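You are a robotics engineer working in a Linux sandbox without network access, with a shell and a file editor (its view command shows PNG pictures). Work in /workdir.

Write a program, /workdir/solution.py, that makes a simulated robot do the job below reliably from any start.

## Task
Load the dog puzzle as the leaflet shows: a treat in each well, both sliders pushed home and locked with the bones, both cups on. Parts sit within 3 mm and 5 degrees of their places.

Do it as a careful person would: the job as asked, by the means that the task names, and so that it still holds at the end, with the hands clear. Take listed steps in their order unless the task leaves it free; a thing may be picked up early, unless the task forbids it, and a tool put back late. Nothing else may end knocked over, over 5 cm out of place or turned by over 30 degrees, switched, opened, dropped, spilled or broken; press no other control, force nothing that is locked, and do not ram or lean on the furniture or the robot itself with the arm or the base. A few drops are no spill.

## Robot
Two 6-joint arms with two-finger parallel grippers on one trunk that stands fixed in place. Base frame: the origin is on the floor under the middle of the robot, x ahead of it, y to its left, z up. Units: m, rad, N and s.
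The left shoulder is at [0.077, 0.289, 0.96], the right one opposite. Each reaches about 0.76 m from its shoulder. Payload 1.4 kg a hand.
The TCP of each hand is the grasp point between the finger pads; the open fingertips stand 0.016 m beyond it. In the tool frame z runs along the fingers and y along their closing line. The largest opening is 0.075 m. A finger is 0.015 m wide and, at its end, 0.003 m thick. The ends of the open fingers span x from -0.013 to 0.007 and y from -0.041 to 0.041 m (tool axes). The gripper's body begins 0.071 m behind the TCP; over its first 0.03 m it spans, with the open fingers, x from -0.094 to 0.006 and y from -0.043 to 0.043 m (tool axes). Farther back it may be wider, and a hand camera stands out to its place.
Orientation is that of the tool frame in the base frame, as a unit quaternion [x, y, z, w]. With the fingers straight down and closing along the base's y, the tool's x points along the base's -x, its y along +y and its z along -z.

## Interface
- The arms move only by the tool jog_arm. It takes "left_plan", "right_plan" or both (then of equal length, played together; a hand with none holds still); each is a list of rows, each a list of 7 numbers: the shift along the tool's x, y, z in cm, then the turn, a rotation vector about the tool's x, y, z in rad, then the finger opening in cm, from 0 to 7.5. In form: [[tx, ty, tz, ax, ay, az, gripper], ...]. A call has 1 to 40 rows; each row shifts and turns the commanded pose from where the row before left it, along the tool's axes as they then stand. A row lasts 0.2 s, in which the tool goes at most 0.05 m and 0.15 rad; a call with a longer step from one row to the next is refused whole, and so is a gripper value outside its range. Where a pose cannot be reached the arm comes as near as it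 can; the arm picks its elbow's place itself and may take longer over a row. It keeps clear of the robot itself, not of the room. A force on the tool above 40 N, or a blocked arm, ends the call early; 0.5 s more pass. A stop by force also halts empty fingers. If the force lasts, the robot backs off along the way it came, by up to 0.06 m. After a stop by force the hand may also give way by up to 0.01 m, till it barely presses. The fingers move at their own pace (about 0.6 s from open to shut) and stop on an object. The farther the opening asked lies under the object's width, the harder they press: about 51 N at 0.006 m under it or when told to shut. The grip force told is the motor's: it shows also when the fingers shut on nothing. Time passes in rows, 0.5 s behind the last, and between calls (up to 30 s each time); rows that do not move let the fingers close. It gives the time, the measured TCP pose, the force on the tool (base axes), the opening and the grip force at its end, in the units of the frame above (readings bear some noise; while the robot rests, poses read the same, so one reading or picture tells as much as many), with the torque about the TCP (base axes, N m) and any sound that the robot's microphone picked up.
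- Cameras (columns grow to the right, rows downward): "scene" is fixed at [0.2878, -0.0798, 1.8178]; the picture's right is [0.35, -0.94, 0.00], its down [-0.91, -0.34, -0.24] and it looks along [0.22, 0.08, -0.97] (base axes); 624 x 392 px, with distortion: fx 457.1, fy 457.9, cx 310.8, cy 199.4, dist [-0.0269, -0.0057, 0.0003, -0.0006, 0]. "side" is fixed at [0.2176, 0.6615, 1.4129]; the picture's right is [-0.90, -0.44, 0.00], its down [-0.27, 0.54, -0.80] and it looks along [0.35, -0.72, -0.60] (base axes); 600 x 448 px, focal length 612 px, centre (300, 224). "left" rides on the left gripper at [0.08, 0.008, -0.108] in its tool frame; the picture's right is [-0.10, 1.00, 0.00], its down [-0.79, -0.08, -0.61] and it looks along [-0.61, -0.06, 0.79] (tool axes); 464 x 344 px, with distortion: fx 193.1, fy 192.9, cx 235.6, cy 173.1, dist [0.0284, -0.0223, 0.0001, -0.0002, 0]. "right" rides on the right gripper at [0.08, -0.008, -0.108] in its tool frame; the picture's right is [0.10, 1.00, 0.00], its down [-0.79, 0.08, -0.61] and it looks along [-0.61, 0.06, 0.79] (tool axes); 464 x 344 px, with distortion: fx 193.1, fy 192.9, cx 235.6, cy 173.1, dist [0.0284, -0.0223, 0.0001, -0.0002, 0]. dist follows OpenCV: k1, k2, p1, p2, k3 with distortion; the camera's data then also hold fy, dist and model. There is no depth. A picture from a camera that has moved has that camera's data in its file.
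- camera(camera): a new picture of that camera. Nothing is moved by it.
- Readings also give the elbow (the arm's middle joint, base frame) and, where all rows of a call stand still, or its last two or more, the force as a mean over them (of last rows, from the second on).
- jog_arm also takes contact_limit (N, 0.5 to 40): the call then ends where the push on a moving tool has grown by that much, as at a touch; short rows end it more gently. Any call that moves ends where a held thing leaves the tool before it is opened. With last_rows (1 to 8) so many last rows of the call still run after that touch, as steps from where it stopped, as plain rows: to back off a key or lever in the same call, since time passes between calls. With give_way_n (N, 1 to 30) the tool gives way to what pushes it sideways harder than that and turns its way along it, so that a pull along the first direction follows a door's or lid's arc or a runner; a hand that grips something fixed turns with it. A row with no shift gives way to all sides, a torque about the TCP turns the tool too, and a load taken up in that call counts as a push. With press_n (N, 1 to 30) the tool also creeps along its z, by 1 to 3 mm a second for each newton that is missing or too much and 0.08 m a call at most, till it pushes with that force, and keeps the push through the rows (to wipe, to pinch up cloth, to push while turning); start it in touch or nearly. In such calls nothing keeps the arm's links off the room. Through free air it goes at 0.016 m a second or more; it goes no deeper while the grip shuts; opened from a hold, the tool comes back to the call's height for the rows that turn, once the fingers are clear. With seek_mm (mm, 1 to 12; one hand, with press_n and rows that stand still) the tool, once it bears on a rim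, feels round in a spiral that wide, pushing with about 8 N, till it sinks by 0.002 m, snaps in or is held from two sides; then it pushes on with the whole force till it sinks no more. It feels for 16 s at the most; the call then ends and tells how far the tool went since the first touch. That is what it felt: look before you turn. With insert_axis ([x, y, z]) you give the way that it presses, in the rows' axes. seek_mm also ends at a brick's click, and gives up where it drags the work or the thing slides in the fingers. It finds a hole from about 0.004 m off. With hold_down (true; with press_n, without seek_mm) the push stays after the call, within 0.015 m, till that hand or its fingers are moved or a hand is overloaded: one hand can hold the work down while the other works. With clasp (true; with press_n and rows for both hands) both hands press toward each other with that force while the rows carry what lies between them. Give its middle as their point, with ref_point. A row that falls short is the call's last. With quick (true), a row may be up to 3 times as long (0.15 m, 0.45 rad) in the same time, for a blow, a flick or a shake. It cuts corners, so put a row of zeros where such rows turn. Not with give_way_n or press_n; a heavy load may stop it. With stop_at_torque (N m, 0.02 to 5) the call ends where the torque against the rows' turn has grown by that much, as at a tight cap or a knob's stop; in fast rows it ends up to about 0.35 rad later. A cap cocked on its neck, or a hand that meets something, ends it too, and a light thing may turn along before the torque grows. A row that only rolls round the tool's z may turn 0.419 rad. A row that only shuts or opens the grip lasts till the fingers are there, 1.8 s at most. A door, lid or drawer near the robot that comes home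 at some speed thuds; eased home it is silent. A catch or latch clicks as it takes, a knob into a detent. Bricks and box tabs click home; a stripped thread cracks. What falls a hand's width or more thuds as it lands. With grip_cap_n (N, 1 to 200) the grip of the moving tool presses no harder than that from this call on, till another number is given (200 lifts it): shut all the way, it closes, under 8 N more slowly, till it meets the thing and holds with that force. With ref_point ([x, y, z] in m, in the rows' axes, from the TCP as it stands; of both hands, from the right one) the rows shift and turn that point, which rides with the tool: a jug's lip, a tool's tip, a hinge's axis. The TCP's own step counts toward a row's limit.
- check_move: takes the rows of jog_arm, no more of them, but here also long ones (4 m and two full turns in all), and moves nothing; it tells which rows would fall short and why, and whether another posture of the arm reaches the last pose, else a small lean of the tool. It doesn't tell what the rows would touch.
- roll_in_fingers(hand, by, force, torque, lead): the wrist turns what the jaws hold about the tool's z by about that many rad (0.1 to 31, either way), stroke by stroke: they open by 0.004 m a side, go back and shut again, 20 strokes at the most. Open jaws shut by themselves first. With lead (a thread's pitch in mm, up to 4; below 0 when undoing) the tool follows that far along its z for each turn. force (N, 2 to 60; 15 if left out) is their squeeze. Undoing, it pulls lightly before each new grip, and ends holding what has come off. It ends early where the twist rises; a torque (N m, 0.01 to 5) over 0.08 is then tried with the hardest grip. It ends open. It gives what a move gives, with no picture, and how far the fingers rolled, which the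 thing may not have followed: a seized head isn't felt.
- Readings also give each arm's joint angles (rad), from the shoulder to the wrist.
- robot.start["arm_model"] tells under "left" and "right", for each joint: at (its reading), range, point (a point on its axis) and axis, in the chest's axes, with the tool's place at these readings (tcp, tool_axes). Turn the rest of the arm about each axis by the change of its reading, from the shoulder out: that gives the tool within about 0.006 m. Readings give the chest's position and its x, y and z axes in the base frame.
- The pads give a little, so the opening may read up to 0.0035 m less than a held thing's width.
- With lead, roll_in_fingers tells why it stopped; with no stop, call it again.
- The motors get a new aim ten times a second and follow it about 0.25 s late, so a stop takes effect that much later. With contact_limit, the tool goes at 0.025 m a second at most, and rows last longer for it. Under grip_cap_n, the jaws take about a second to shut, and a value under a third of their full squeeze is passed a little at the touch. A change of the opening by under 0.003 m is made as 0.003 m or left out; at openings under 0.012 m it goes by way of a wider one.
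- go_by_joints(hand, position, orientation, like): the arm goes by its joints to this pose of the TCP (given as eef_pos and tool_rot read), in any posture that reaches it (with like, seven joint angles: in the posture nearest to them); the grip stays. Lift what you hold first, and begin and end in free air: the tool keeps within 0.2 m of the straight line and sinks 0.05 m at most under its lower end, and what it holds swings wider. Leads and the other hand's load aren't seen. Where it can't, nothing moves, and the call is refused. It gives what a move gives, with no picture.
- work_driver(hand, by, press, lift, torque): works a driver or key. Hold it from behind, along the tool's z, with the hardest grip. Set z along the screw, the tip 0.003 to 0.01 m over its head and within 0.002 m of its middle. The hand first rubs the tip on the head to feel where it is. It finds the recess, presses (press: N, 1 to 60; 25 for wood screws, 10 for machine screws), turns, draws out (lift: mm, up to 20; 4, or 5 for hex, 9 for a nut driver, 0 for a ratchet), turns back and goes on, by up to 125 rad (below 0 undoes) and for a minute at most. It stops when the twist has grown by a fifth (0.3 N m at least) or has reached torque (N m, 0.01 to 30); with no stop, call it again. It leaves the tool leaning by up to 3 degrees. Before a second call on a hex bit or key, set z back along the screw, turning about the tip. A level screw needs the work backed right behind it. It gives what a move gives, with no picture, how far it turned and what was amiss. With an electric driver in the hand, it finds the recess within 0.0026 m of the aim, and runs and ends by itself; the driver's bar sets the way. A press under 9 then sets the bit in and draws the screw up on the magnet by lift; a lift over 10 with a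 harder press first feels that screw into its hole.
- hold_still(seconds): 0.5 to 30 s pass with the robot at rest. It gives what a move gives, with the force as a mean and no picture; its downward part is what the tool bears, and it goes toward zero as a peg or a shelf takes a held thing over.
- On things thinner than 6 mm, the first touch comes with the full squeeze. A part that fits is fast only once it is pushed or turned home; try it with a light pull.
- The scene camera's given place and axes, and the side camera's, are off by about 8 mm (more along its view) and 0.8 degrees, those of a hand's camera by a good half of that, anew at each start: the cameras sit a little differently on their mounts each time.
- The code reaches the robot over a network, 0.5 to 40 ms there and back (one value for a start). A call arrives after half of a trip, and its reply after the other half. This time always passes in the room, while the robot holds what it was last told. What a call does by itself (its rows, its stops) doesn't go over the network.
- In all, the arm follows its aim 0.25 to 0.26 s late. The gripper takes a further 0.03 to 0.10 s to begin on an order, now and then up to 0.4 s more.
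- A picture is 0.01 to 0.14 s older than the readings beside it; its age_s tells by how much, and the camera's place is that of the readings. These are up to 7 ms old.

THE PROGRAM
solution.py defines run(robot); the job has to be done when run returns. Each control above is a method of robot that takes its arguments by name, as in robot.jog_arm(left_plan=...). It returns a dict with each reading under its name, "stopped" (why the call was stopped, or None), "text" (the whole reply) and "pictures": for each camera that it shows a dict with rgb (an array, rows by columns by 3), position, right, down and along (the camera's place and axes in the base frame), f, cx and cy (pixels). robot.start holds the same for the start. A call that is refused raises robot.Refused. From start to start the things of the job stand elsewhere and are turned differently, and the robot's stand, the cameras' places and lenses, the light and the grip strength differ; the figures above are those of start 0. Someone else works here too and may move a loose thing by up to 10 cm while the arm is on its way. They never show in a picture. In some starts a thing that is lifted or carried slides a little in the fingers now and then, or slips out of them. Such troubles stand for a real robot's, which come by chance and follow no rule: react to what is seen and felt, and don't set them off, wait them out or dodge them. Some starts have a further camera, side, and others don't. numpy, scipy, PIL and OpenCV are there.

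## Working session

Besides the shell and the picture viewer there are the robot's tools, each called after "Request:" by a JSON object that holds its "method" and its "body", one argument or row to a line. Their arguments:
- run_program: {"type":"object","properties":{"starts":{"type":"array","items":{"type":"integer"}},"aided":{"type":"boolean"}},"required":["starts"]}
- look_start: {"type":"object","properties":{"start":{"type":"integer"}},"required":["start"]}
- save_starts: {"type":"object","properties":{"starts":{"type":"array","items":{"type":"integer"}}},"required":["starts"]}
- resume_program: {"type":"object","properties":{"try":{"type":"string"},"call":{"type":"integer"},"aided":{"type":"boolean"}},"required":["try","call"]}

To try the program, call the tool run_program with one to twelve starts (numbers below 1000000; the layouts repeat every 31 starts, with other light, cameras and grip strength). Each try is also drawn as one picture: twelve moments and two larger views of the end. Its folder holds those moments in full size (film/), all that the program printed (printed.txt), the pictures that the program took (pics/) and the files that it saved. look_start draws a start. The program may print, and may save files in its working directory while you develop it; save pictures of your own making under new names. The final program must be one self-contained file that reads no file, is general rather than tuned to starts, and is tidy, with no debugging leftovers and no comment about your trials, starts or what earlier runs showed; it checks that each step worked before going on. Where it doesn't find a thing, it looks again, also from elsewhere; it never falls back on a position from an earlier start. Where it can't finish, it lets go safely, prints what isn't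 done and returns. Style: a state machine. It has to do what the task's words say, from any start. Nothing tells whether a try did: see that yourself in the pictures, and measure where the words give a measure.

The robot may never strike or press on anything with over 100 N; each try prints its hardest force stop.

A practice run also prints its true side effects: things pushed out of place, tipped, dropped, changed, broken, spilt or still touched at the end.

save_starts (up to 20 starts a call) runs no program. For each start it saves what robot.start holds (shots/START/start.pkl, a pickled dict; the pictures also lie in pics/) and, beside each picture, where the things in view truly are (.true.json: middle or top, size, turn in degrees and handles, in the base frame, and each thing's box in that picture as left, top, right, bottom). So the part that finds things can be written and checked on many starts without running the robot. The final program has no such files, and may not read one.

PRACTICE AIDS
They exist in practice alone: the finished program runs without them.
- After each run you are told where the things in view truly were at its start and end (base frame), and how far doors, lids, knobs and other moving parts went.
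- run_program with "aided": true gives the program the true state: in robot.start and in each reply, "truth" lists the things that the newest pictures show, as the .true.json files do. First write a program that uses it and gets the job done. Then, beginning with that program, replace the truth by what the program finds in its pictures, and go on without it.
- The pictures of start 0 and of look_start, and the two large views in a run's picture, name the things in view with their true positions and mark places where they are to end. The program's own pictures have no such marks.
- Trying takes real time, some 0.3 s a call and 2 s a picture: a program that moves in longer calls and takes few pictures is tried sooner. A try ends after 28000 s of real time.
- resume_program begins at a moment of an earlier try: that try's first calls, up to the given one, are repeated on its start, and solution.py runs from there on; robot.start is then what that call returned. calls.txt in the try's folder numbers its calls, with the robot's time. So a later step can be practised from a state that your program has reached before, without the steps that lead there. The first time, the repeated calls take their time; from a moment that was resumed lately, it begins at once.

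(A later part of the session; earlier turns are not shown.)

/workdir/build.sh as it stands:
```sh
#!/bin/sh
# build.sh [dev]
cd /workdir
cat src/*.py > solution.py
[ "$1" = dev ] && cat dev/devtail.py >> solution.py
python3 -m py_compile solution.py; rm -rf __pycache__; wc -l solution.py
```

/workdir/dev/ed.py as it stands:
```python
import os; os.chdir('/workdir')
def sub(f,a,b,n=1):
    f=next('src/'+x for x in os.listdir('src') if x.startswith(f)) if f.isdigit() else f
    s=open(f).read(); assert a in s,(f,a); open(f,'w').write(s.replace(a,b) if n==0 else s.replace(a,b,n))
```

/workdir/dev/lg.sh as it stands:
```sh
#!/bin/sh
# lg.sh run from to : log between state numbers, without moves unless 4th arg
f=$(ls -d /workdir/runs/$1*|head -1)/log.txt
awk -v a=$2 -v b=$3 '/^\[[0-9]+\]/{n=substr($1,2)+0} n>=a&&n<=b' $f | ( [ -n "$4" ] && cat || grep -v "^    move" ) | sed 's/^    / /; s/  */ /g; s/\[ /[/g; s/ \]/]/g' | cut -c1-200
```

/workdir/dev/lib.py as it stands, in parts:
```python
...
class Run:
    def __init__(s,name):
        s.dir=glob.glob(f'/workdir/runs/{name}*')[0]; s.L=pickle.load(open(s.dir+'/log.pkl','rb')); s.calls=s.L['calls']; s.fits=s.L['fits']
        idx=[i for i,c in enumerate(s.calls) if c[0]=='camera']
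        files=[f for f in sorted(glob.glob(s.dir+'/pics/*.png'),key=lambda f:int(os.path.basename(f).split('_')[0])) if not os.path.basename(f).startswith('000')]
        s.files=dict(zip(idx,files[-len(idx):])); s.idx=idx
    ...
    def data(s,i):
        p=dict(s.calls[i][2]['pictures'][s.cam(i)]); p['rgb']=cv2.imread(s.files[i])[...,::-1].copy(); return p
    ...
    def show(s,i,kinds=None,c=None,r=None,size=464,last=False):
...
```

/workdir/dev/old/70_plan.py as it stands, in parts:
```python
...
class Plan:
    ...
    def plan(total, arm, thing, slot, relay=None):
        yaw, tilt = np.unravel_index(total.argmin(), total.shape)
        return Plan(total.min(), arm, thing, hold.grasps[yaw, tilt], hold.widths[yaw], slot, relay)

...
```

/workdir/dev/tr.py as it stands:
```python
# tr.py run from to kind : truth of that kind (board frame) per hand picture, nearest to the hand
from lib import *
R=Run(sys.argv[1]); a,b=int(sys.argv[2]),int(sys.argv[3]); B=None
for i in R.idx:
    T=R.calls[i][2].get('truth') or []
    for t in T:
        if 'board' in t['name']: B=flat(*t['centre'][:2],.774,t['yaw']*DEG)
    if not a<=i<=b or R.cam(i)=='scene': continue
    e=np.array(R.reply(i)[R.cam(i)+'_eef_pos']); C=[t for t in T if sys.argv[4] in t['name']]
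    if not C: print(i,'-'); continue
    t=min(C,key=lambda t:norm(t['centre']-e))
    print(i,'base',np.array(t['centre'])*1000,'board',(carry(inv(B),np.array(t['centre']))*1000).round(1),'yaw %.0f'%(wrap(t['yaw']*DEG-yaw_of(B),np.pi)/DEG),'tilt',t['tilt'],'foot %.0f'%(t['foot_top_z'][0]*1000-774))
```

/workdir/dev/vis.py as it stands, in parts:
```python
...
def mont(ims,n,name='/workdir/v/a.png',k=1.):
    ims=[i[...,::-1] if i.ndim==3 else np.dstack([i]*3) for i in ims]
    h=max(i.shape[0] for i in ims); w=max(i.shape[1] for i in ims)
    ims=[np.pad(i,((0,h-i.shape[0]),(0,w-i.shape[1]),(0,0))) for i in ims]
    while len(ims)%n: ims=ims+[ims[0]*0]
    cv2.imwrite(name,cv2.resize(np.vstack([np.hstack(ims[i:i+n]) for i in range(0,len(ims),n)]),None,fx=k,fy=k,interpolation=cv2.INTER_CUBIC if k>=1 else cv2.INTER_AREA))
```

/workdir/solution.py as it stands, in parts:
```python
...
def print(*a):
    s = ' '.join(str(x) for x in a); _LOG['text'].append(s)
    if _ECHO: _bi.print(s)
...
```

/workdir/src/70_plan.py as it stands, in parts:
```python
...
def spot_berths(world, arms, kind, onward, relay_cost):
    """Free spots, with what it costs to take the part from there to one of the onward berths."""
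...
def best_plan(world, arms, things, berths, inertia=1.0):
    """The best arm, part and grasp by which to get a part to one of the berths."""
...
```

Request:
{"method": "run_program", "body": {
  "starts": [4,27,1,2],
  "aided": true
}}

```text
start 4: the program ran to its end; ended at 776 s after 424 calls; force stops 0; side effects: none; picture: runs/011_start4/film.png
truly, at the start (base frame, m): dog puzzle board middle [0.422, 0.229, 0.757], turned 168.0 degrees; liver treat middle [0.407, 0.009, 0.75], turned 79.0 degrees; liver treat middle [0.448, -0.02, 0.75], turned 58.0 degrees; liver treat middle [0.428, -0.121, 0.75], turned -110.0 degrees; liver treat middle [0.374, -0.065, 0.746], turned 28.0 degrees; puzzle slider middle [0.499, -0.012, 0.757], turned -90.0 degrees; puzzle cup middle [0.571, -0.02, 0.766], turned -90.0 degrees; locking bone middle [0.487, -0.08, 0.765], turned -90.0 degrees; puzzle slider middle [0.499, -0.148, 0.757], turned -90.0 degrees; puzzle cup middle [0.571, -0.14, 0.766], turned -90.0 degrees; locking bone middle [0.56, -0.08, 0.765], turned -90.0 degrees; puzzle parts tray middle [0.505, -0.08, 0.746], turned -90.0 degrees
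truly, at the end (base frame, m): dog puzzle board middle [0.422, 0.229, 0.757], turned 168.0 degrees; liver treat middle [0.303, 0.208, 0.755], turned -12.0 degrees; liver treat middle [0.345, 0.294, 0.766], turned 26.0 degrees; liver treat middle [0.522, 0.161, 0.755], turned -132.0 degrees; liver treat middle [0.518, 0.257, 0.766], turned 26.0 degrees; puzzle slider middle [0.524, 0.161, 0.777], turned -12.0 degrees; puzzle cup middle [0.52, 0.259, 0.79], turned -61.0 degrees; locking bone middle [0.485, 0.168, 0.77], turned -11.0 degrees; puzzle slider middle [0.302, 0.206, 0.777], turned -12.0 degrees; puzzle cup middle [0.346, 0.293, 0.79], turned -11.0 degrees; locking bone middle [0.342, 0.199, 0.77], turned -11.0 degrees; small yellow t-shirt middle [0.562, 0.591, 0.774], its own corners (two of the hem, then the upper outer ends) [[0.562, 0.522, 0.742], [0.562, 0.579, 0.741], [0.656, 0.62, 0.741], [0.48, 0.532, 0.745]], the middle of its top edge [0.567, 0.682, 0.741], 21% lying open
lift ended early: stopped in row 7 (right hand): the held thing left the tool; the commanded pose is now the measured one
The puzzle is loaded.
END truth OK s1/0 s1/0 b1/1 b1/1 c2/0 c1/0
END cpu 60s clock 776.1 calls 424 pics 135

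start 27: the program ran to its end; ended at 1138 s after 538 calls; force stops 0; side effects: none; picture: runs/011_start27/film.png
truly, at the start (base frame, m): dog puzzle board middle [0.49, 0.135, 0.757], turned -90.0 degrees; liver treat middle [0.412, -0.114, 0.75], turned 157.0 degrees; liver treat middle [0.431, -0.154, 0.75], turned -90.0 degrees; liver treat middle [0.431, -0.206, 0.75], turned -90.0 degrees; liver treat middle [0.405, -0.277, 0.75], turned -176.0 degrees; puzzle slider middle [0.499, -0.112, 0.757], turned -90.0 degrees; puzzle cup middle [0.571, -0.12, 0.766], turned -90.0 degrees; locking bone middle [0.487, -0.18, 0.765], turned -90.0 degrees; puzzle slider middle [0.499, -0.248, 0.757], turned -90.0 degrees; puzzle cup middle [0.571, -0.24, 0.766], turned -90.0 degrees; locking bone middle [0.56, -0.18, 0.765], turned -90.0 degrees; puzzle parts tray middle [0.505, -0.18, 0.746], turned -90.0 degrees
truly, at the end (base frame, m): dog puzzle board middle [0.49, 0.135, 0.757], turned -90.0 degrees; liver treat middle [0.538, 0.248, 0.755], turned 148.0 degrees; liver treat middle [0.442, 0.046, 0.766], turned -19.0 degrees; liver treat middle [0.441, 0.223, 0.766], turned -20.0 degrees; liver treat middle [0.534, 0.022, 0.755], turned -156.0 degrees; puzzle slider middle [0.535, 0.022, 0.777], turned -90.0 degrees; puzzle cup middle [0.443, 0.224, 0.79], turned -41.0 degrees; locking bone middle [0.536, 0.208, 0.77], turned 90.0 degrees; puzzle slider middle [0.536, 0.248, 0.777], turned 90.0 degrees; puzzle cup middle [0.442, 0.047, 0.79], turned -20.0 degrees; locking bone middle [0.536, 0.062, 0.77], turned 90.0 degrees; small yellow t-shirt middle [0.562, 0.491, 0.774], its own corners (two of the hem, then the upper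 outer ends) [[0.562, 0.422, 0.742], [0.562, 0.479, 0.741], [0.656, 0.52, 0.741], [0.48, 0.432, 0.745]], the middle of its top edge [0.567, 0.582, 0.741], 21% lying open; puzzle parts tray middle [0.505, -0.18, 0.746], turned -90.0 degrees
solution.py:1305: RuntimeWarning: invalid value encountered in scalar subtract
  gain = plan.cost - best_plan(world, arms, [plan.thing], berths).cost
grasp ended early: the treat is not between the fingers
The puzzle is loaded.
END truth OK s0/0 s1/0 b1/0 b0/0 c2/0 c0/0
END cpu 89s clock 1138.2 calls 538 pics 164

start 1: the program ran to its end; ended at 904 s after 472 calls; force stops 0; side effects: none; picture: runs/011_start1/film.png
truly, at the start (base frame, m): dog puzzle board middle [0.467, 0.189, 0.757], turned -98.0 degrees; liver treat middle [0.45, -0.039, 0.75], turned -110.0 degrees; liver treat middle [0.431, -0.104, 0.75], turned -90.0 degrees; liver treat middle [0.411, -0.147, 0.75], turned 27.0 degrees; liver treat middle [0.351, -0.072, 0.746], turned 84.0 degrees; puzzle slider middle [0.499, -0.062, 0.757], turned -90.0 degrees; puzzle cup middle [0.571, -0.07, 0.766], turned -90.0 degrees; locking bone middle [0.487, -0.13, 0.765], turned -90.0 degrees; puzzle slider middle [0.499, -0.198, 0.757], turned -90.0 degrees; puzzle cup middle [0.661, -0.198, 0.762], turned -11.0 degrees; locking bone middle [0.639, -0.126, 0.761], turned 115.0 degrees; puzzle parts tray middle [0.505, -0.13, 0.746], turned -90.0 degrees
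truly, at the end (base frame, m): dog puzzle board middle [0.467, 0.189, 0.757], turned -98.0 degrees; liver treat middle [0.43, 0.284, 0.766], turned -66.0 degrees; liver treat middle [0.526, 0.294, 0.755], turned -46.0 degrees; liver treat middle [0.496, 0.072, 0.755], turned 99.0 degrees; liver treat middle [0.406, 0.109, 0.766], turned 107.0 degrees; puzzle slider middle [0.498, 0.071, 0.777], turned -98.0 degrees; puzzle cup middle [0.409, 0.109, 0.79], turned -66.0 degrees; locking bone middle [0.502, 0.11, 0.77], turned 83.0 degrees; puzzle slider middle [0.528, 0.295, 0.777], turned 82.0 degrees; puzzle cup middle [0.431, 0.284, 0.79], turned 83.0 degrees; locking bone middle [0.522, 0.256, 0.77], turned -98.0 degrees; small yellow t-shirt middle [0.562, 0.541, 0.774], its own corners (two of the hem, then the upper outer ends) [[0.562, 0.472, 0.742], [0.562, 0.529, 0.741], [0.656, 0.57, 0.741], [0.48, 0.482, 0.745]], the middle of its top edge [0.567, 0.632, 0.741], 21% lying open; puzzle parts tray middle [0.505, -0.13, 0.746], turned -90.0 degrees
The puzzle is loaded.
END truth OK s1/0 s1/0 b1/0 b0/1 c1/0 c2/0
END cpu 64s clock 904.0 calls 472 pics 145

start 2: the program ran to its end; ended at 809 s after 366 calls; force stops 0; side effects: none; picture: runs/011_start2/film.png
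truly, at the start (base frame, m): dog puzzle board middle [0.481, 0.286, 0.757], turned -90.0 degrees; liver treat middle [0.431, 0.048, 0.75], turned -90.0 degrees; liver treat middle [0.431, -0.004, 0.75], turned -90.0 degrees; liver treat middle [0.431, -0.056, 0.75], turned -90.0 degrees; liver treat middle [0.31, 0.021, 0.746], turned 49.0 degrees; puzzle slider middle [0.499, 0.038, 0.757], turned -90.0 degrees; puzzle cup middle [0.571, 0.03, 0.766], turned -90.0 degrees; locking bone middle [0.487, -0.03, 0.765], turned -90.0 degrees; puzzle slider middle [0.499, -0.098, 0.757], turned -90.0 degrees; puzzle cup middle [0.571, -0.09, 0.766], turned -90.0 degrees; locking bone middle [0.664, -0.103, 0.761], turned 126.0 degrees; puzzle parts tray middle [0.505, -0.03, 0.746], turned -90.0 degrees; dog puzzle leaflet middle [0.754, 0.157, 0.873], turned -89.0 degrees
truly, at the end (base frame, m): dog puzzle board middle [0.481, 0.286, 0.757], turned -90.0 degrees; liver treat middle [0.431, 0.374, 0.766], turned -60.0 degrees; liver treat middle [0.526, 0.397, 0.755], turned -61.0 degrees; liver treat middle [0.524, 0.174, 0.755], turned -21.0 degrees; liver treat middle [0.43, 0.2, 0.766], turned 29.0 degrees; puzzle slider middle [0.527, 0.173, 0.777], turned -90.0 degrees; puzzle cup middle [0.571, 0.03, 0.766], turned -90.0 degrees; locking bone middle [0.526, 0.213, 0.77], turned -90.0 degrees; puzzle slider middle [0.527, 0.399, 0.777], turned 90.0 degrees; puzzle cup middle [0.571, -0.09, 0.766], turned -90.0 degrees; locking bone middle [0.72, -0.085, 0.751], turned 119.0 degrees; small yellow t-shirt middle [0.562, 0.641, 0.774], its own corners (two of the hem, then the upper outer ends) [[0.562, 0.572, 0.742], [0.562, 0.629, 0.741], [0.656, 0.67,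 0.741], [0.48, 0.582, 0.745]], the middle of its top edge [0.567, 0.732, 0.741], 21% lying open
grasp ended early: the bone is not between the fingers
Not done: left bone, left cup, right cup
END truth BAD s0/0 s0/0 b147/0!z0t0 b1/0 c371/0!z-24t0 c218/0!z-24t0
END cpu 93s clock 808.5 calls 366 pics 123
```

```bash
cd /workdir; mkdir -p bak; cp -r src bak/src_011; cat > dev/sum.sh <<'E'
#!/bin/sh
# sum.sh run [from to]: one line per CHOOSE
f=$(ls -d /workdir/runs/$1*|head -1)/log.txt
awk -v a=${2:-0} -v b=${3:-9999} '/^\[[0-9]+\]/{n=substr($1,2)+0} n>=a&&n<=b' $f | grep "^\[\|plan\|  to \|early\|inslot\|MOVED" | sed 's/^\[\([0-9]*\)\] call \([0-9]*\) t=[0-9]* \(...\).*/|\1\3/; s/  */ /g; s/\[ /[/g; s/ inslot [a-z ]* m/ m/; s/seats //; s/ slant.*//; s/\(-\?\)0\. /0 /g; s/ 74[04]\. *\]/]/; s/ tilt / t/; s/ yaw / y/; s/ plan//; s/ pic.*BOARD/ BOARD/; s/ ended early//; s/right/R/; s/left/L/' | tr -d '\n' | sed 's/|\([0-9]*CHO\)/\n\1/g; s/|[0-9]*\(LIF\|REL\|CAR\|SET\)/ \1/g' | cut -c1-330; echo
E
chmod +x dev/sum.sh; cd dev; ./sum.sh 011_start4
```

```text
|0SUR|1CAL BOARD MOVED 6|2SUR
3CHO 3.0 L treat [444. -16.] t7 y30 w 23 |4APP 3.0 L treat [447.5 -14.7] t7 y30 w 23 |5GRA LIF CAR to [280 40] SET REL
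10CHO 1.7 L treat [280.9 42. 740 ] t0 y-50 w 23 |11APP 1.8 L treat [276.9 41.9 740 ] t0 y-50 w 23 |12GRA LIF CAR to R treat in cup well|15INS REL
17CHO|18INS m0.76 [0 0 0 0.6 0.2 0 ] True
19CHO 3.1 L treat [372.8 -60 740 ] t7 y0 w 23 |20APP 3.1 L treat [374.4 -61.2 740 ] t7 y0 w 23 |21GRA LIF CAR to L treat in cup well|24INS REL
26CHO|27INS m0.85 [0 0 0 0 0.4 0 ] True
28CHO 4.3 L treat [407. 13.6] t0 y0 w 23 |29APP 4.0 L treat [405.9 12.9] t0 y0 w 23 |30GRA LIF CAR to R treat in channel well|33INS REL
35CHO|36INS m0.54 [0 0 0 1.5 -0.8 0 ] True
37CHO 5.0 L treat [429.3 -118.1] t21 y-50 w 23 |38APP 4.4 L treat [428. -117.7] t21 y-50 w 23 |39GRA LIF CAR to L treat in channel well|42INS REL
44CHO|45INS m0.64 [0 0 0 0.4 1.1 0 ] True
46CHO 2.7 L slider [497.7 -6.8] t21 y-39 w 17 |47APP 2.0 L slider [496. -6.5] t21 y-39 w 17 |48GRA LIF CAR to L slider|51INS REL
53CHO|54INS m0.85 [-0.5 1.4 -0.1 57.1 -0.8 -0.3] True|55PUS|56INS m0.71 [0 0 -0.5 -0.2 -0.9 0 ] True
57CHO 4.2 R slider [498.4 -143.] t7 y-30 w 17 |58APP 3.8 R slider [499.4 -143.5] t7 y-29 w 17 |59GRA LIF CAR to [280 60] SET REL
64CHO 1.1 L slider [280.4 61.5 740 ] t0 y-60 w 17 |65APP 0.4 L slider [281.4 60.3 740 ] t0 y-60 w 17 |66GRA LIF CAR to R slider|69INS REL
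71CHO|72INS m0.76 [0 0 0.7 -57.5 0.5 0 ] True|73PUS|74INS m0.84 [0 0 -1.2 0.2 0.9 0 ] True
75CHO 6.2 R bone [558.2 -75.3] t28 y1 w 45 |76APP 5.7 R bone [558.5 -73.4] t28 y0 w 45 |77GRA LIFlift: stopped in row 7 (R hand): the held thing L the tool; the commanded pose is now the measured one|79REC|80SUR
81CHO 6.2 R bone [546.4 -73.6] t28 y0 w 45 |82APP 5.9 R bone [545. -74.6 743.9] t28 y-3 w 45 |83GRA LIF CAR to R bone|86INS LIF CAR to R bone|89INS REL
91CHO|92INS m0.61 [0 0 1.5 -0.5 1. 0 ] True
93CHO 6.3 R bone [485.1 -75. 743.9] t7 y1 w 45 |94APP 5.7 R bone [486.5 -75.6] t7 y1 w 45 |95GRA LIF CAR to [320 0] SET REL
100CHO 2.9 L bone [319.3 -0.3 740 ] t0 y-50 w 24 |101APP 2.9 L bone [318.6 0.9 740 ] t0 y-49 w 24 |102GRA LIF CAR to L bone|105INS REL
107CHO|108INS m0.76 [0 0 0.6 0.5 0.4 0 ] True
109CHO 5.2 R cup [571.1 -134.2] t21 y20 w 18 |110APP 4.7 R cup [572.7 -133.4] t21 y20 w 18 |111GRA LIF CAR to [320 0] SET REL
116CHO 0.9 L cup [319.5 0.3 740 ] t0 y-50 w 18 |117APP 0.2 L cup [317.3 0.2 740 ] t0 y-50 w 18 |118GRA LIF CAR to R cup|121INS REL
123CHO|124INS m0.74 [0 0 0 0 1. -0.] True
125CHO 6.9 L cup [570.8 -14.4] t35 y-30 w 18 |126APP 6.3 L cup [569.2 -15.2 744.1] t35 y-30 w 18 |127GRA LIF CAR to L cup|130INS REL
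132CHO|133INS m0.71 [0 0 0 -1.7 -0.8 0 ] True
134CHO|135REV
136CHO|137INS m0.51 [0 0 1.3 0.1 -0.4 0 ] True
138CHO|139INS m0.71 [0 0 1.9 0.7 0.9 0 ] True
140CHO|141INS m0.78 [0 0 0.7 0.7 0.8 0 ] True
142CHO|143INS m0.73 [0 0 0.8 -0.1 -0.2 0 ] True
144CHO|145INS m0.64 [0 0 0 -1.5 -0.8 0 ] True
146CHO|147INS m0.69 [0 0 0 0.1 1. 0 ] True
148CHO|149FIN
```

```bash
cd /workdir/dev; ./sum.sh 011_start2 60; grep -n "early" ../runs/011_start2/log.txt
```

```text
60CHO|61INS m0.89 [0 0 0 0 -1.7 0 ] True
62CHO 1.7 L slider [496.6 37.] t14 y-20 w 17 |63APP 1.0 L slider [495.4 36.9] t14 y-21 w 17 |64GRA LIF CAR to R slider|67INS REL
69CHO|70INS m0.76 [0 0 -0.3 -58.7 1. 0 ] True|71PUS|72INS m0.86 [3.7 -0.7 -0.1 0.5 0.6 1.7] True
73CHO 4.2 R slider [495.2 -99.2] t7 y-30 w 17 |74APP 3.8 R slider [494.6 -99.2] t7 y-31 w 17 |75GRA LIF CAR to [320 0] SET REL
80CHO 1.1 L slider [319.9 -0.3 740 ] t7 y-60 w 17 |81APP 0.5 L slider [319.8 -1.4 740 ] t7 y-60 w 17 |82GRA LIF CAR to L slider|85INS REL
87CHO|88INS m0.80 [0 0 0.1 56.8 0.6 0 ] True|89PUS|90INS m0.71 [-1.8 -0.1 -0.3 -0.1 -3.2 1.6] False m0.89 [-0.4 0.5 -0.1 0.7 -1.7 1.1] True
91CHO 4.6 L bone [482.9 -31.] t21 y-0 w 45 |92APP 4.1 L bone [483.1 -30.9] t21 y-0 w 45 |93GRA LIF CAR to R bone|96INS REL
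98CHO|99INS m0.71 [0 0 0.7 -0.4 -0.4 0 ] True
100CHO 11.0 R bone [656.8 -105.6 740 ] t42 y40 w 45 |101APP 11.0 R bone [660 -104.4 740 ] t42 y37 w 45 |102GRAgrasp: the bone is not between the fingers|103REC|104SUR
105CHO 12.4 R bone [687.2 -96. 740 ] t42 y30 w 45 |106APP|107SUR
108CHO|109SEA|110FIN

511:grasp ended early: the bone is not between the fingers
```

```bash
cd /workdir/dev; ./lg.sh 011_start2 101 106 m | cut -c1-140; ./lg.sh 011_start4 77 80 m | cut -c1-140;  ./lg.sh 011_start4 86 87 m | cut -c1-140
```

```text
[101] call 287 t=532 APPROACH
 move l to [281.3 441.3 956.4] err [0. 0.7 1.1] 0.17deg F [1.2, 0.7, -0.6] op 75.0
 move r to [650.5 -110.9 831.5] err [-1.2 0.8 2.4] 0.43deg F [0.3, -1.0, -0.7] op 74.7
 pic 289 no board (102 0.51)
 track bone [656.8 -105.6] ok 148 m0.56 n1 [3.2 1.2 -0.] tilt 0.0
 track cup [567.7 -91.8] ok 162 m0.59 n1 [-0.1 2.3 0.1] tilt 0.0
 track treat [736.8 -20.8] NO 0 m0.00 n12 [0. 0. 0.] tilt 0.0
 plan 11.0 right bone [660. -104.4 740.] tilt 42 yaw 37 w 45 
[102] call 290 t=544 GRASP
 grip 61.0 -> 60.7 F 0.1
 move r to [653.4 -109.3 786.2] err [-1.8 0.4 -0.2] 0.33deg F [2.2, 0.7, 0.9] op 60.7
 pic 292 no board (86 0.66)
 track bone [660. -104.4] NO 85 m0.07 n12 [0. 0. 0.] tilt 0.0
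grasp ended early: the bone is not between the fingers
[103] call 293 t=549 RECOVER
 move r to [651.6 -108.9 824.7] err [-0.3 -0.2 -0.3] 0.19deg F [6.6, 1.2, -1.1] op 60.7
[104] call 294 t=553 SURVEY
 move r to [277.7 -429.8 956.3] err [-0.5 -0.1 -0.4] 0.50deg F [0.3, 0.0, -0.2] op 60.7
 board [480. 285.6] -90.8 tray [505. -30.] b(687,-96)0.68 c(569,29)0.66 c(567,-91)0.65 t(735,-21)0.71 t(735,98)0.69 t(863,-525)0.67 t(726,14
[105] call 296 t=560 CHOOSE
 plan 12.4 right bone [687.2 -96. 740.] tilt 42 yaw 30 w 45 
[106] call 296 t=560 APPROACH
 move r to [680.1 -100.1 831.5] err [-0.3 -0.2 1.] 0.27deg F [-3.5, -0.7, -0.2] op 74.7
 pic 297 no board
 track bone [687.2 -96.] NO 66 m0.06 n12 [0. 0. 0.] tilt 0.0
 track treat [735.2 -20.8] NO 0 m0.00 n12 [0. 0. 0.] tilt 0.0
[77] call 228 t=436 GRASP
 grip 61.0 -> 60.0 F 0.1
 move r to [551.8 -73.5 791.5] err [0.6 0.2 2.2] 0.21deg F [-0.2, 0.8, 0.7] op 60.0
 pic 231 no board
 track bone [558.5 -73.4] ok 147 m0.51 n7 [-1.5 0.1 -0.1] tilt 0.0
 move r to [550.3 -73.2 791.5] err [-1. 0.2 -1.] 0.34deg F [-0.8, -0.9, 0.1] op 60.0
 pic 233 no board
 track bone [557. -73.3] ok 144 m0.49 n12 [0.4 -0.2 0.] tilt 0.0
 grip 0.0 -> 43.3 F 33.1
[78] call 236 t=447 LIFT
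 !! stopped stopped in row 7 (right hand): the held thing left the tool; the commanded pose is now the measured one
lift ended early: stopped in row 7 (right hand): the held thing left the tool; the commanded pose is now the measured one
[79] call 237 t=450 RECOVER
[80] call 238 t=450 SURVEY
 move r to [288.6 -441. 957.7] err [-0.4 -1.1 1.] 0.38deg F [2.1, -1.1, -0.6] op 0.0
 board [418. 233.4] 168.9 tray [505. -75.] b(486,-75)0.78 b(546,-74)0.76 c(572,-133)0.66 c(570,-11)0.66 t(727,-66)0.67 t(737,53)0.66 t(730,9
[86] call 259 t=492 INSERT
 move r to [335.7 194.7 814.] err [-0.8 -2. -3.] 0.29deg F [-3.6, -5.7, 1.0] op 42.9
 pic 260 board 363 0.68 jump 0.16deg 1.3mm
 held 130 m0.56 n1 [0.1 -0.2 1.1 -0.1 -0.3 0.2] off [-0. -0.7 -0.9 1.8 1.1 11.2]
 move r to [335.4 194.6 814.2] err [-1. 1. 2.] 0.49deg F [0.3, -1.2, 0.3] op 42.9
 move r to [335.9 194.1 813.2] err [-0.3 0.2 0.5] 0.24deg F [0.0, -0.5, -0.3] op 42.9
 pic 263 board 374 0.69 jump 0.22deg 1.6mm
 held 126 m0.54 n1 [-0. 0.3 -0.3 0.1 0.1 -0.1] off [0.3 0. 0.2 -1.7 1.4 12.8]
 move r to [335.3 194.6 814.2] err [-1.1 -2. -3.1] 0.48deg F [-1.0, -2.0, -0.6] op 42.9
 move r to [335.9 195.6 815.2] err [0.2 -1. -1.1] 0.12deg F [-1.0, -1.7, -0.1] op 42.9
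 pic 266 board 384 0.71 jump 0.18deg 0.4mm
 held 130 m0.60 n1 [-0. -0.1 -0. 0.1 0. -0.1] off [-0.1 0.2 0.1 -1.1 -0.3 14.1]
 move r to [335.4 194.7 806.2] err [0.3 2. 3.1] 0.67deg F [-0.1, 0.0, 2.3] op 42.9
 move r to [335.4 194.7 805.7] err [1.2 1.4 3.6] 0.58deg F [-0.1, 1.6, 1.7] op 42.9
 move r to [335.4 194.7 803.7] err [0.2 3.5 5.] 1.05deg F [1.4, -0.4, 1.5] op 42.9
 move r to [335.4 194.7 797.7] err [1.8 3.8 10.9] 1.34deg F [-0.9, -0.5, 2.0] op 42.9
 pic 271 board 376 0.70 jump 0.11deg 0.8mm
 held 130 m0.60 n1 [0. 0. -0.2 -0.1 0.1 0.1] off [-1.3 0.5 0.1 -1.4 -5.6 9.5]
[87] call 272 t=510 LIFT
 move r to [337.2 198.8 852.2] err [0.7 -0.5 -1.4] 0.19deg F [-0.8, -0.8, -0.5] op 42.9
 pic 273 board 407 0.73 jump 0.19deg 1.4mm
 held 116 m0.48 n18 [-0. -0.3 -0.6 0. 0.1 -0.3]
```

```bash
cd /workdir/dev; python3 - <<'E'
from lib import *
R=Run('011_start2'); R2=Run('011_start4')
mont([R.show(289),R.show(292,last=True),R.show(297,last=True),cv2.resize(R.data(295)['rgb'][100:372,250:617],(464,344)),R2.show(231,last=True),R2.show(233,last=True)],3)
E
python3 tr.py 011_start2 287 300 bone; python3 tr.py 011_start4 228 245 bone
```

```text
287 base [ 560. -180.  765.] board [315.  70.  -9.] yaw 0 tilt 0 foot -30
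295 base [ 560. -180.  765.] board [315.  70.  -9.] yaw 0 tilt 0 foot -30
298 base [ 487. -180.  765.] board [315.  -3.  -9.] yaw 0 tilt 0 foot -30
231 base [560. -80. 765.] board [-199.2  273.6   -9. ] yaw -78 tilt 0 foot -30
233 base [560. -80. 765.] board [-199.2  273.6   -9. ] yaw -78 tilt 0 foot -30
241 base [548. -80. 765.] board [-187.5  276.1   -9. ] yaw -81 tilt 0 foot -30
245 base [548. -80. 765.] board [-187.5  276.1   -9. ] yaw -81 tilt 0 foot -30Traceback (most recent call last):
  File "<stdin>", line 3, in <module>
  File "/workdir/dev/lib.py", line 40, in show
    p=s.pic(i); K={k.name:k for k in KINDS}; sets=[]
  File "/workdir/dev/lib.py", line 31, in pic
    p=Picture(s.data(i)); j=s.job_after(i); c=s.cam(i)
              ~~~~~~^^^
  File "/workdir/dev/lib.py", line 26, in data
    p=dict(s.calls[i][2]['pictures'][s.cam(i)]); p['rgb']=cv2.imread(s.files[i])[...,::-1].copy(); return p
                                     ~~~~~^^^
  File "/workdir/dev/lib.py", line 24, in cam
    def cam(s,i): return s.calls[i][1]['camera']
                         ~~~~~~~~~~~~~^^^^^^^^^^
KeyError: 'camera'
```

View /workdir/v/a.png

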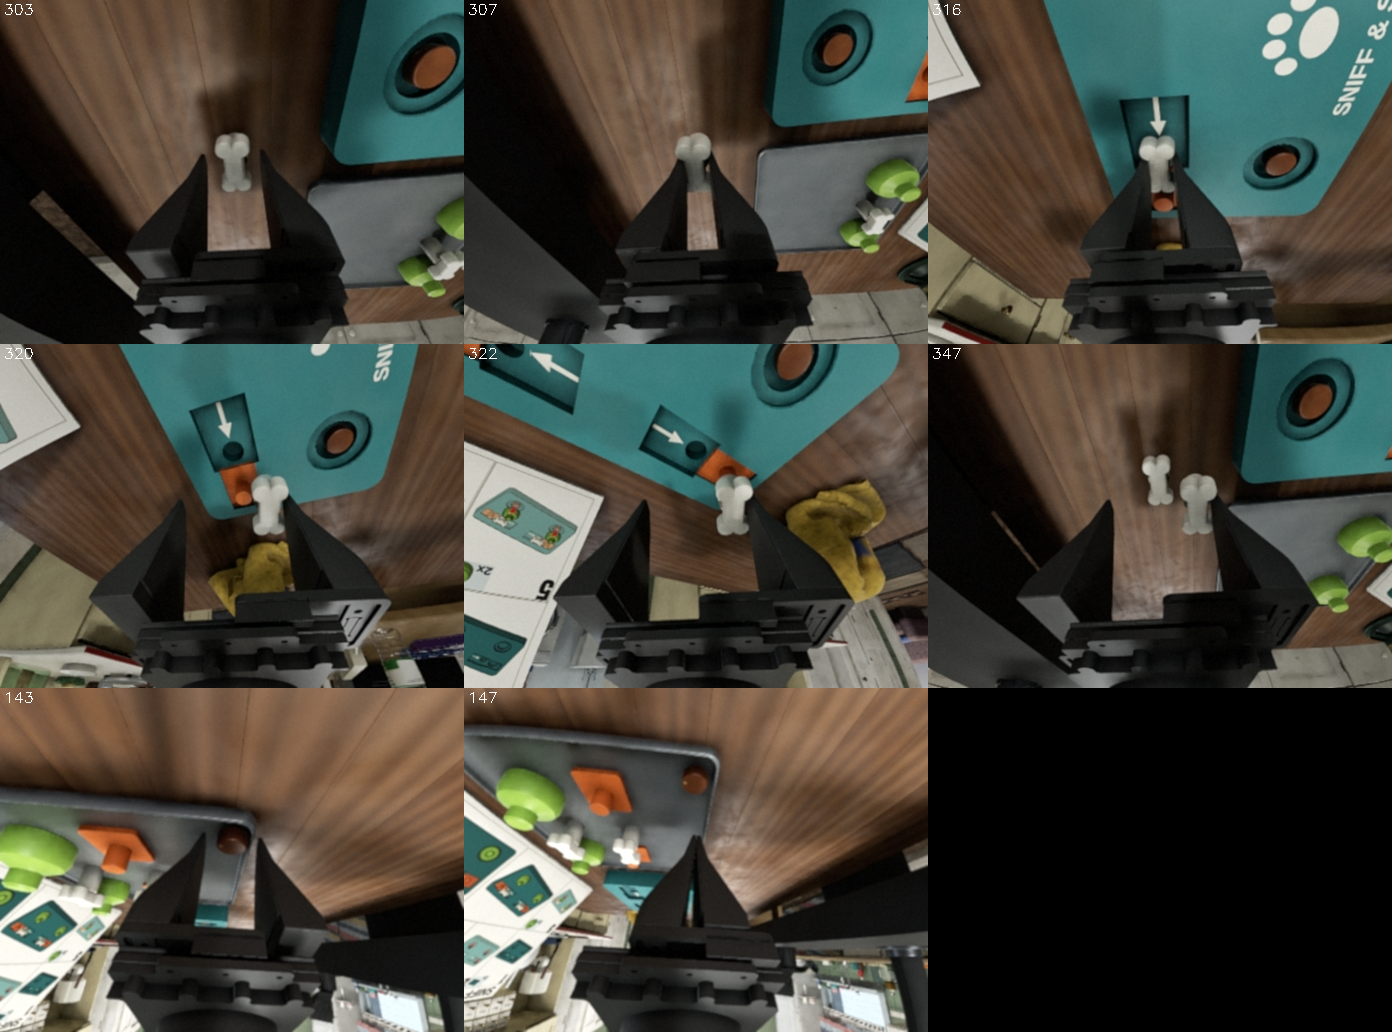

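```bash
cd /workdir/dev; sed -i "s|s.dir=glob.glob(f'/workdir/runs/{name}\*')\[0\]|s.dir=sorted(glob.glob(f'/workdir/runs/{name}*'))[0]|" lib.py; rm -f ../v/a.png; python3 - <<'E'
from lib import *
R=Run('011_start2'); R2=Run('011_start4')
mont([R.show(289),R.show(292,last=True),R.show(297,last=True),cv2.resize(R.data(295)['rgb'][100:372,250:617],(464,344)),R2.show(231,last=True),R2.show(233,last=True)],3)
E
python3 tr.py 011_start2 287 300 bone
```

```text
289 base [ 664. -103.  761.] board [389. 183. -13.] yaw 36 tilt 0 foot -34
292 base [720. -85. 751.] board [371. 239. -23.] yaw 29 tilt 87 foot -36
297 base [720. -85. 751.] board [371. 239. -23.] yaw 29 tilt 87 foot -36
```

View /workdir/v/a.png

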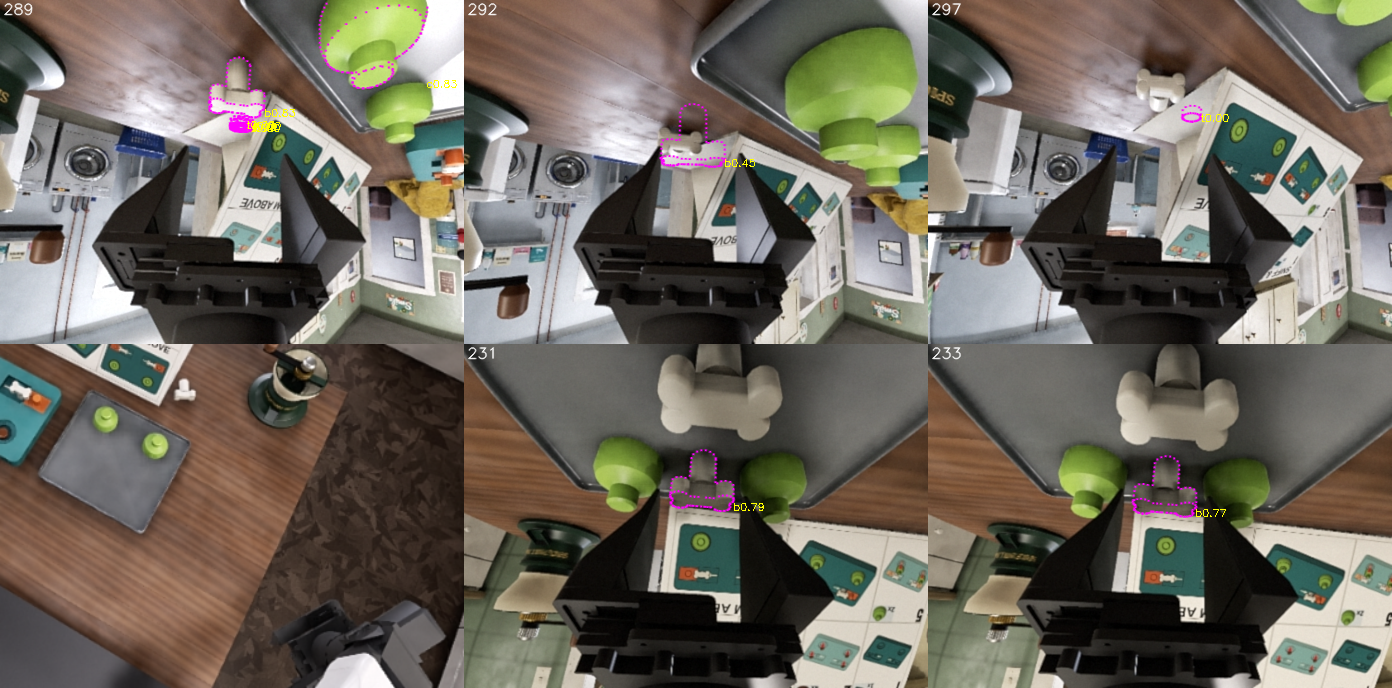

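```bash
cd /workdir/dev; sed -n '289,296p' ../runs/011_start2/calls.txt | cut -c1-150; python3 - <<'E'
from lib import *
R=Run('011_start2')
g=R.calls[290][1]; d=R.calls[291][1]; print(g); print(np.array(d['right_plan']))
open('/workdir/solution.py','w').write(f'''
def run(robot):
    def look(tag):
        o=robot.camera(camera="right")
        print(tag,[(t["centre"],t["tilt"]) for t in o["truth"] if "bone" in t["name"] and t["centre"][0]>.6])
    look("start"); robot.jog_arm(**{g!r}); look("grip")
    for k,r in enumerate({d["right_plan"]!r}):
        o=robot.jog_arm(right_plan=[r]); look((k,o["right_eef_pos"]))
''')
E
```

```text
289 544.5 s jog_arm
290 544.5 s camera
291 547.1 s jog_arm
292 549.4 s jog_arm
293 549.4 s camera
294 552.6 s jog_arm
295 559.9 s jog_arm
296 560.0 s camera
{'right_plan': [[0.0, 0.0, 0.0, 0.0, 0.0, 0.0, 6.1]]}
[[-0.01 -0.03  0.22  0.01 -0.01  0.01  6.1 ]
 [ 0.14 -0.08  0.52  0.02 -0.01  0.02  6.1 ]
 [ 0.67  0.    0.68  0.01  0.    0.01  6.1 ]
 [ 1.04  0.07  0.89 -0.    0.    0.    6.1 ]
 [ 0.6   0.02  0.59 -0.    0.    0.    6.1 ]
 [ 0.33  0.01  0.33 -0.    0.    0.    6.1 ]
 [ 0.18  0.01  0.18 -0.    0.    0.    6.1 ]
 [ 0.1   0.    0.1  -0.    0.    0.    6.1 ]
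 [ 0.06  0.    0.06 -0.    0.    0.    6.1 ]]
```

Request:
{"method": "resume_program", "body": {
  "try": "011_start2",
  "call": 290,
  "aided": true
}}

```text
start 2: the program ran to its end; ended at 552 s after 21 calls; force stops 0; side effects: none; picture: runs/012_start2/film.png
truly, at the start (base frame, m): dog puzzle board middle [0.481, 0.286, 0.757], turned -90.0 degrees; liver treat middle [0.431, 0.048, 0.75], turned -90.0 degrees; liver treat middle [0.431, -0.004, 0.75], turned -90.0 degrees; liver treat middle [0.431, -0.056, 0.75], turned -90.0 degrees; liver treat middle [0.31, 0.021, 0.746], turned 49.0 degrees; puzzle slider middle [0.499, 0.038, 0.757], turned -90.0 degrees; puzzle cup middle [0.571, 0.03, 0.766], turned -90.0 degrees; locking bone middle [0.487, -0.03, 0.765], turned -90.0 degrees; puzzle slider middle [0.499, -0.098, 0.757], turned -90.0 degrees; puzzle cup middle [0.571, -0.09, 0.766], turned -90.0 degrees; locking bone middle [0.664, -0.103, 0.761], turned 126.0 degrees; puzzle parts tray middle [0.505, -0.03, 0.746], turned -90.0 degrees; dog puzzle leaflet middle [0.754, 0.157, 0.873], turned -89.0 degrees
truly, at the end (base frame, m): dog puzzle board middle [0.481, 0.286, 0.757], turned -90.0 degrees; liver treat middle [0.431, 0.374, 0.766], turned -60.0 degrees; liver treat middle [0.526, 0.397, 0.755], turned -61.0 degrees; liver treat middle [0.524, 0.174, 0.755], turned -21.0 degrees; liver treat middle [0.43, 0.2, 0.766], turned 29.0 degrees; puzzle slider middle [0.527, 0.173, 0.777], turned -90.0 degrees; puzzle cup middle [0.571, 0.03, 0.766], turned -90.0 degrees; locking bone middle [0.526, 0.213, 0.77], turned -90.0 degrees; puzzle slider middle [0.527, 0.399, 0.777], turned 90.0 degrees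; puzzle cup middle [0.571, -0.09, 0.766], turned -90.0 degrees; locking bone middle [0.72, -0.085, 0.751], turned 119.0 degrees; puzzle parts tray middle [0.505, -0.03, 0.746], turned -90.0 degrees; mill crank middle [0.805, -0.235, 0.907], turned -90.0 degrees; spice mill body middle [0.804, -0.275, 0.826], turned -90.0 degrees; mill hopper middle [0.805, -0.275, 0.85], turned -90.0 degrees; knurled setting ring middle [0.805, -0.275, 0.884], turned -90.0 degrees
start [([0.664, -0.103, 0.761], 0)]
grip [([0.664, -0.103, 0.761], 0)]
(0, [0.6546, -0.1036, 0.8412]) [([0.725, -0.083, 0.757], 67)]
(1, [0.6557, -0.1025, 0.8356]) [([0.72, -0.085, 0.751], 87)]
(2, [0.658, -0.1027, 0.8275]) [([0.72, -0.085, 0.751], 87)]
(3, [0.6565, -0.1034, 0.8162]) [([0.72, -0.085, 0.751], 87)]
(4, [0.6558, -0.1033, 0.8068]) [([0.72, -0.085, 0.751], 87)]
(5, [0.6557, -0.1033, 0.8014]) [([0.72, -0.085, 0.751], 87)]
(6, [0.6559, -0.1043, 0.7981]) [([0.72, -0.085, 0.751], 87)]
(7, [0.6556, -0.1029, 0.797]) [([0.72, -0.085, 0.751], 87)]
(8, [0.6557, -0.1023, 0.796]) [([0.72, -0.085, 0.751], 87)]
```

```bash
cd /workdir/dev; python3 - <<'E'
from ed import *
sub('70','''        gain = plan.cost - best_plan(world, arms, [plan.thing], berths).cost
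        world.loose.append(other)
        if gain > 4:
            aside = best_plan(world, arms, [other], spot_berths(world, arms, other.kind, [], 0))
            aside.cost += plan.cost - gain
''','''        cost_without = best_plan(world, arms, [plan.thing], berths).cost
        world.loose.append(other)
        if cost_without < plan.cost - 4:
            aside = best_plan(world, arms, [other], spot_berths(world, arms, other.kind, [], 0))
            aside.cost += cost_without
''')
E
cd ..; ./build.sh dev
```

```text
2019 solution.py
```

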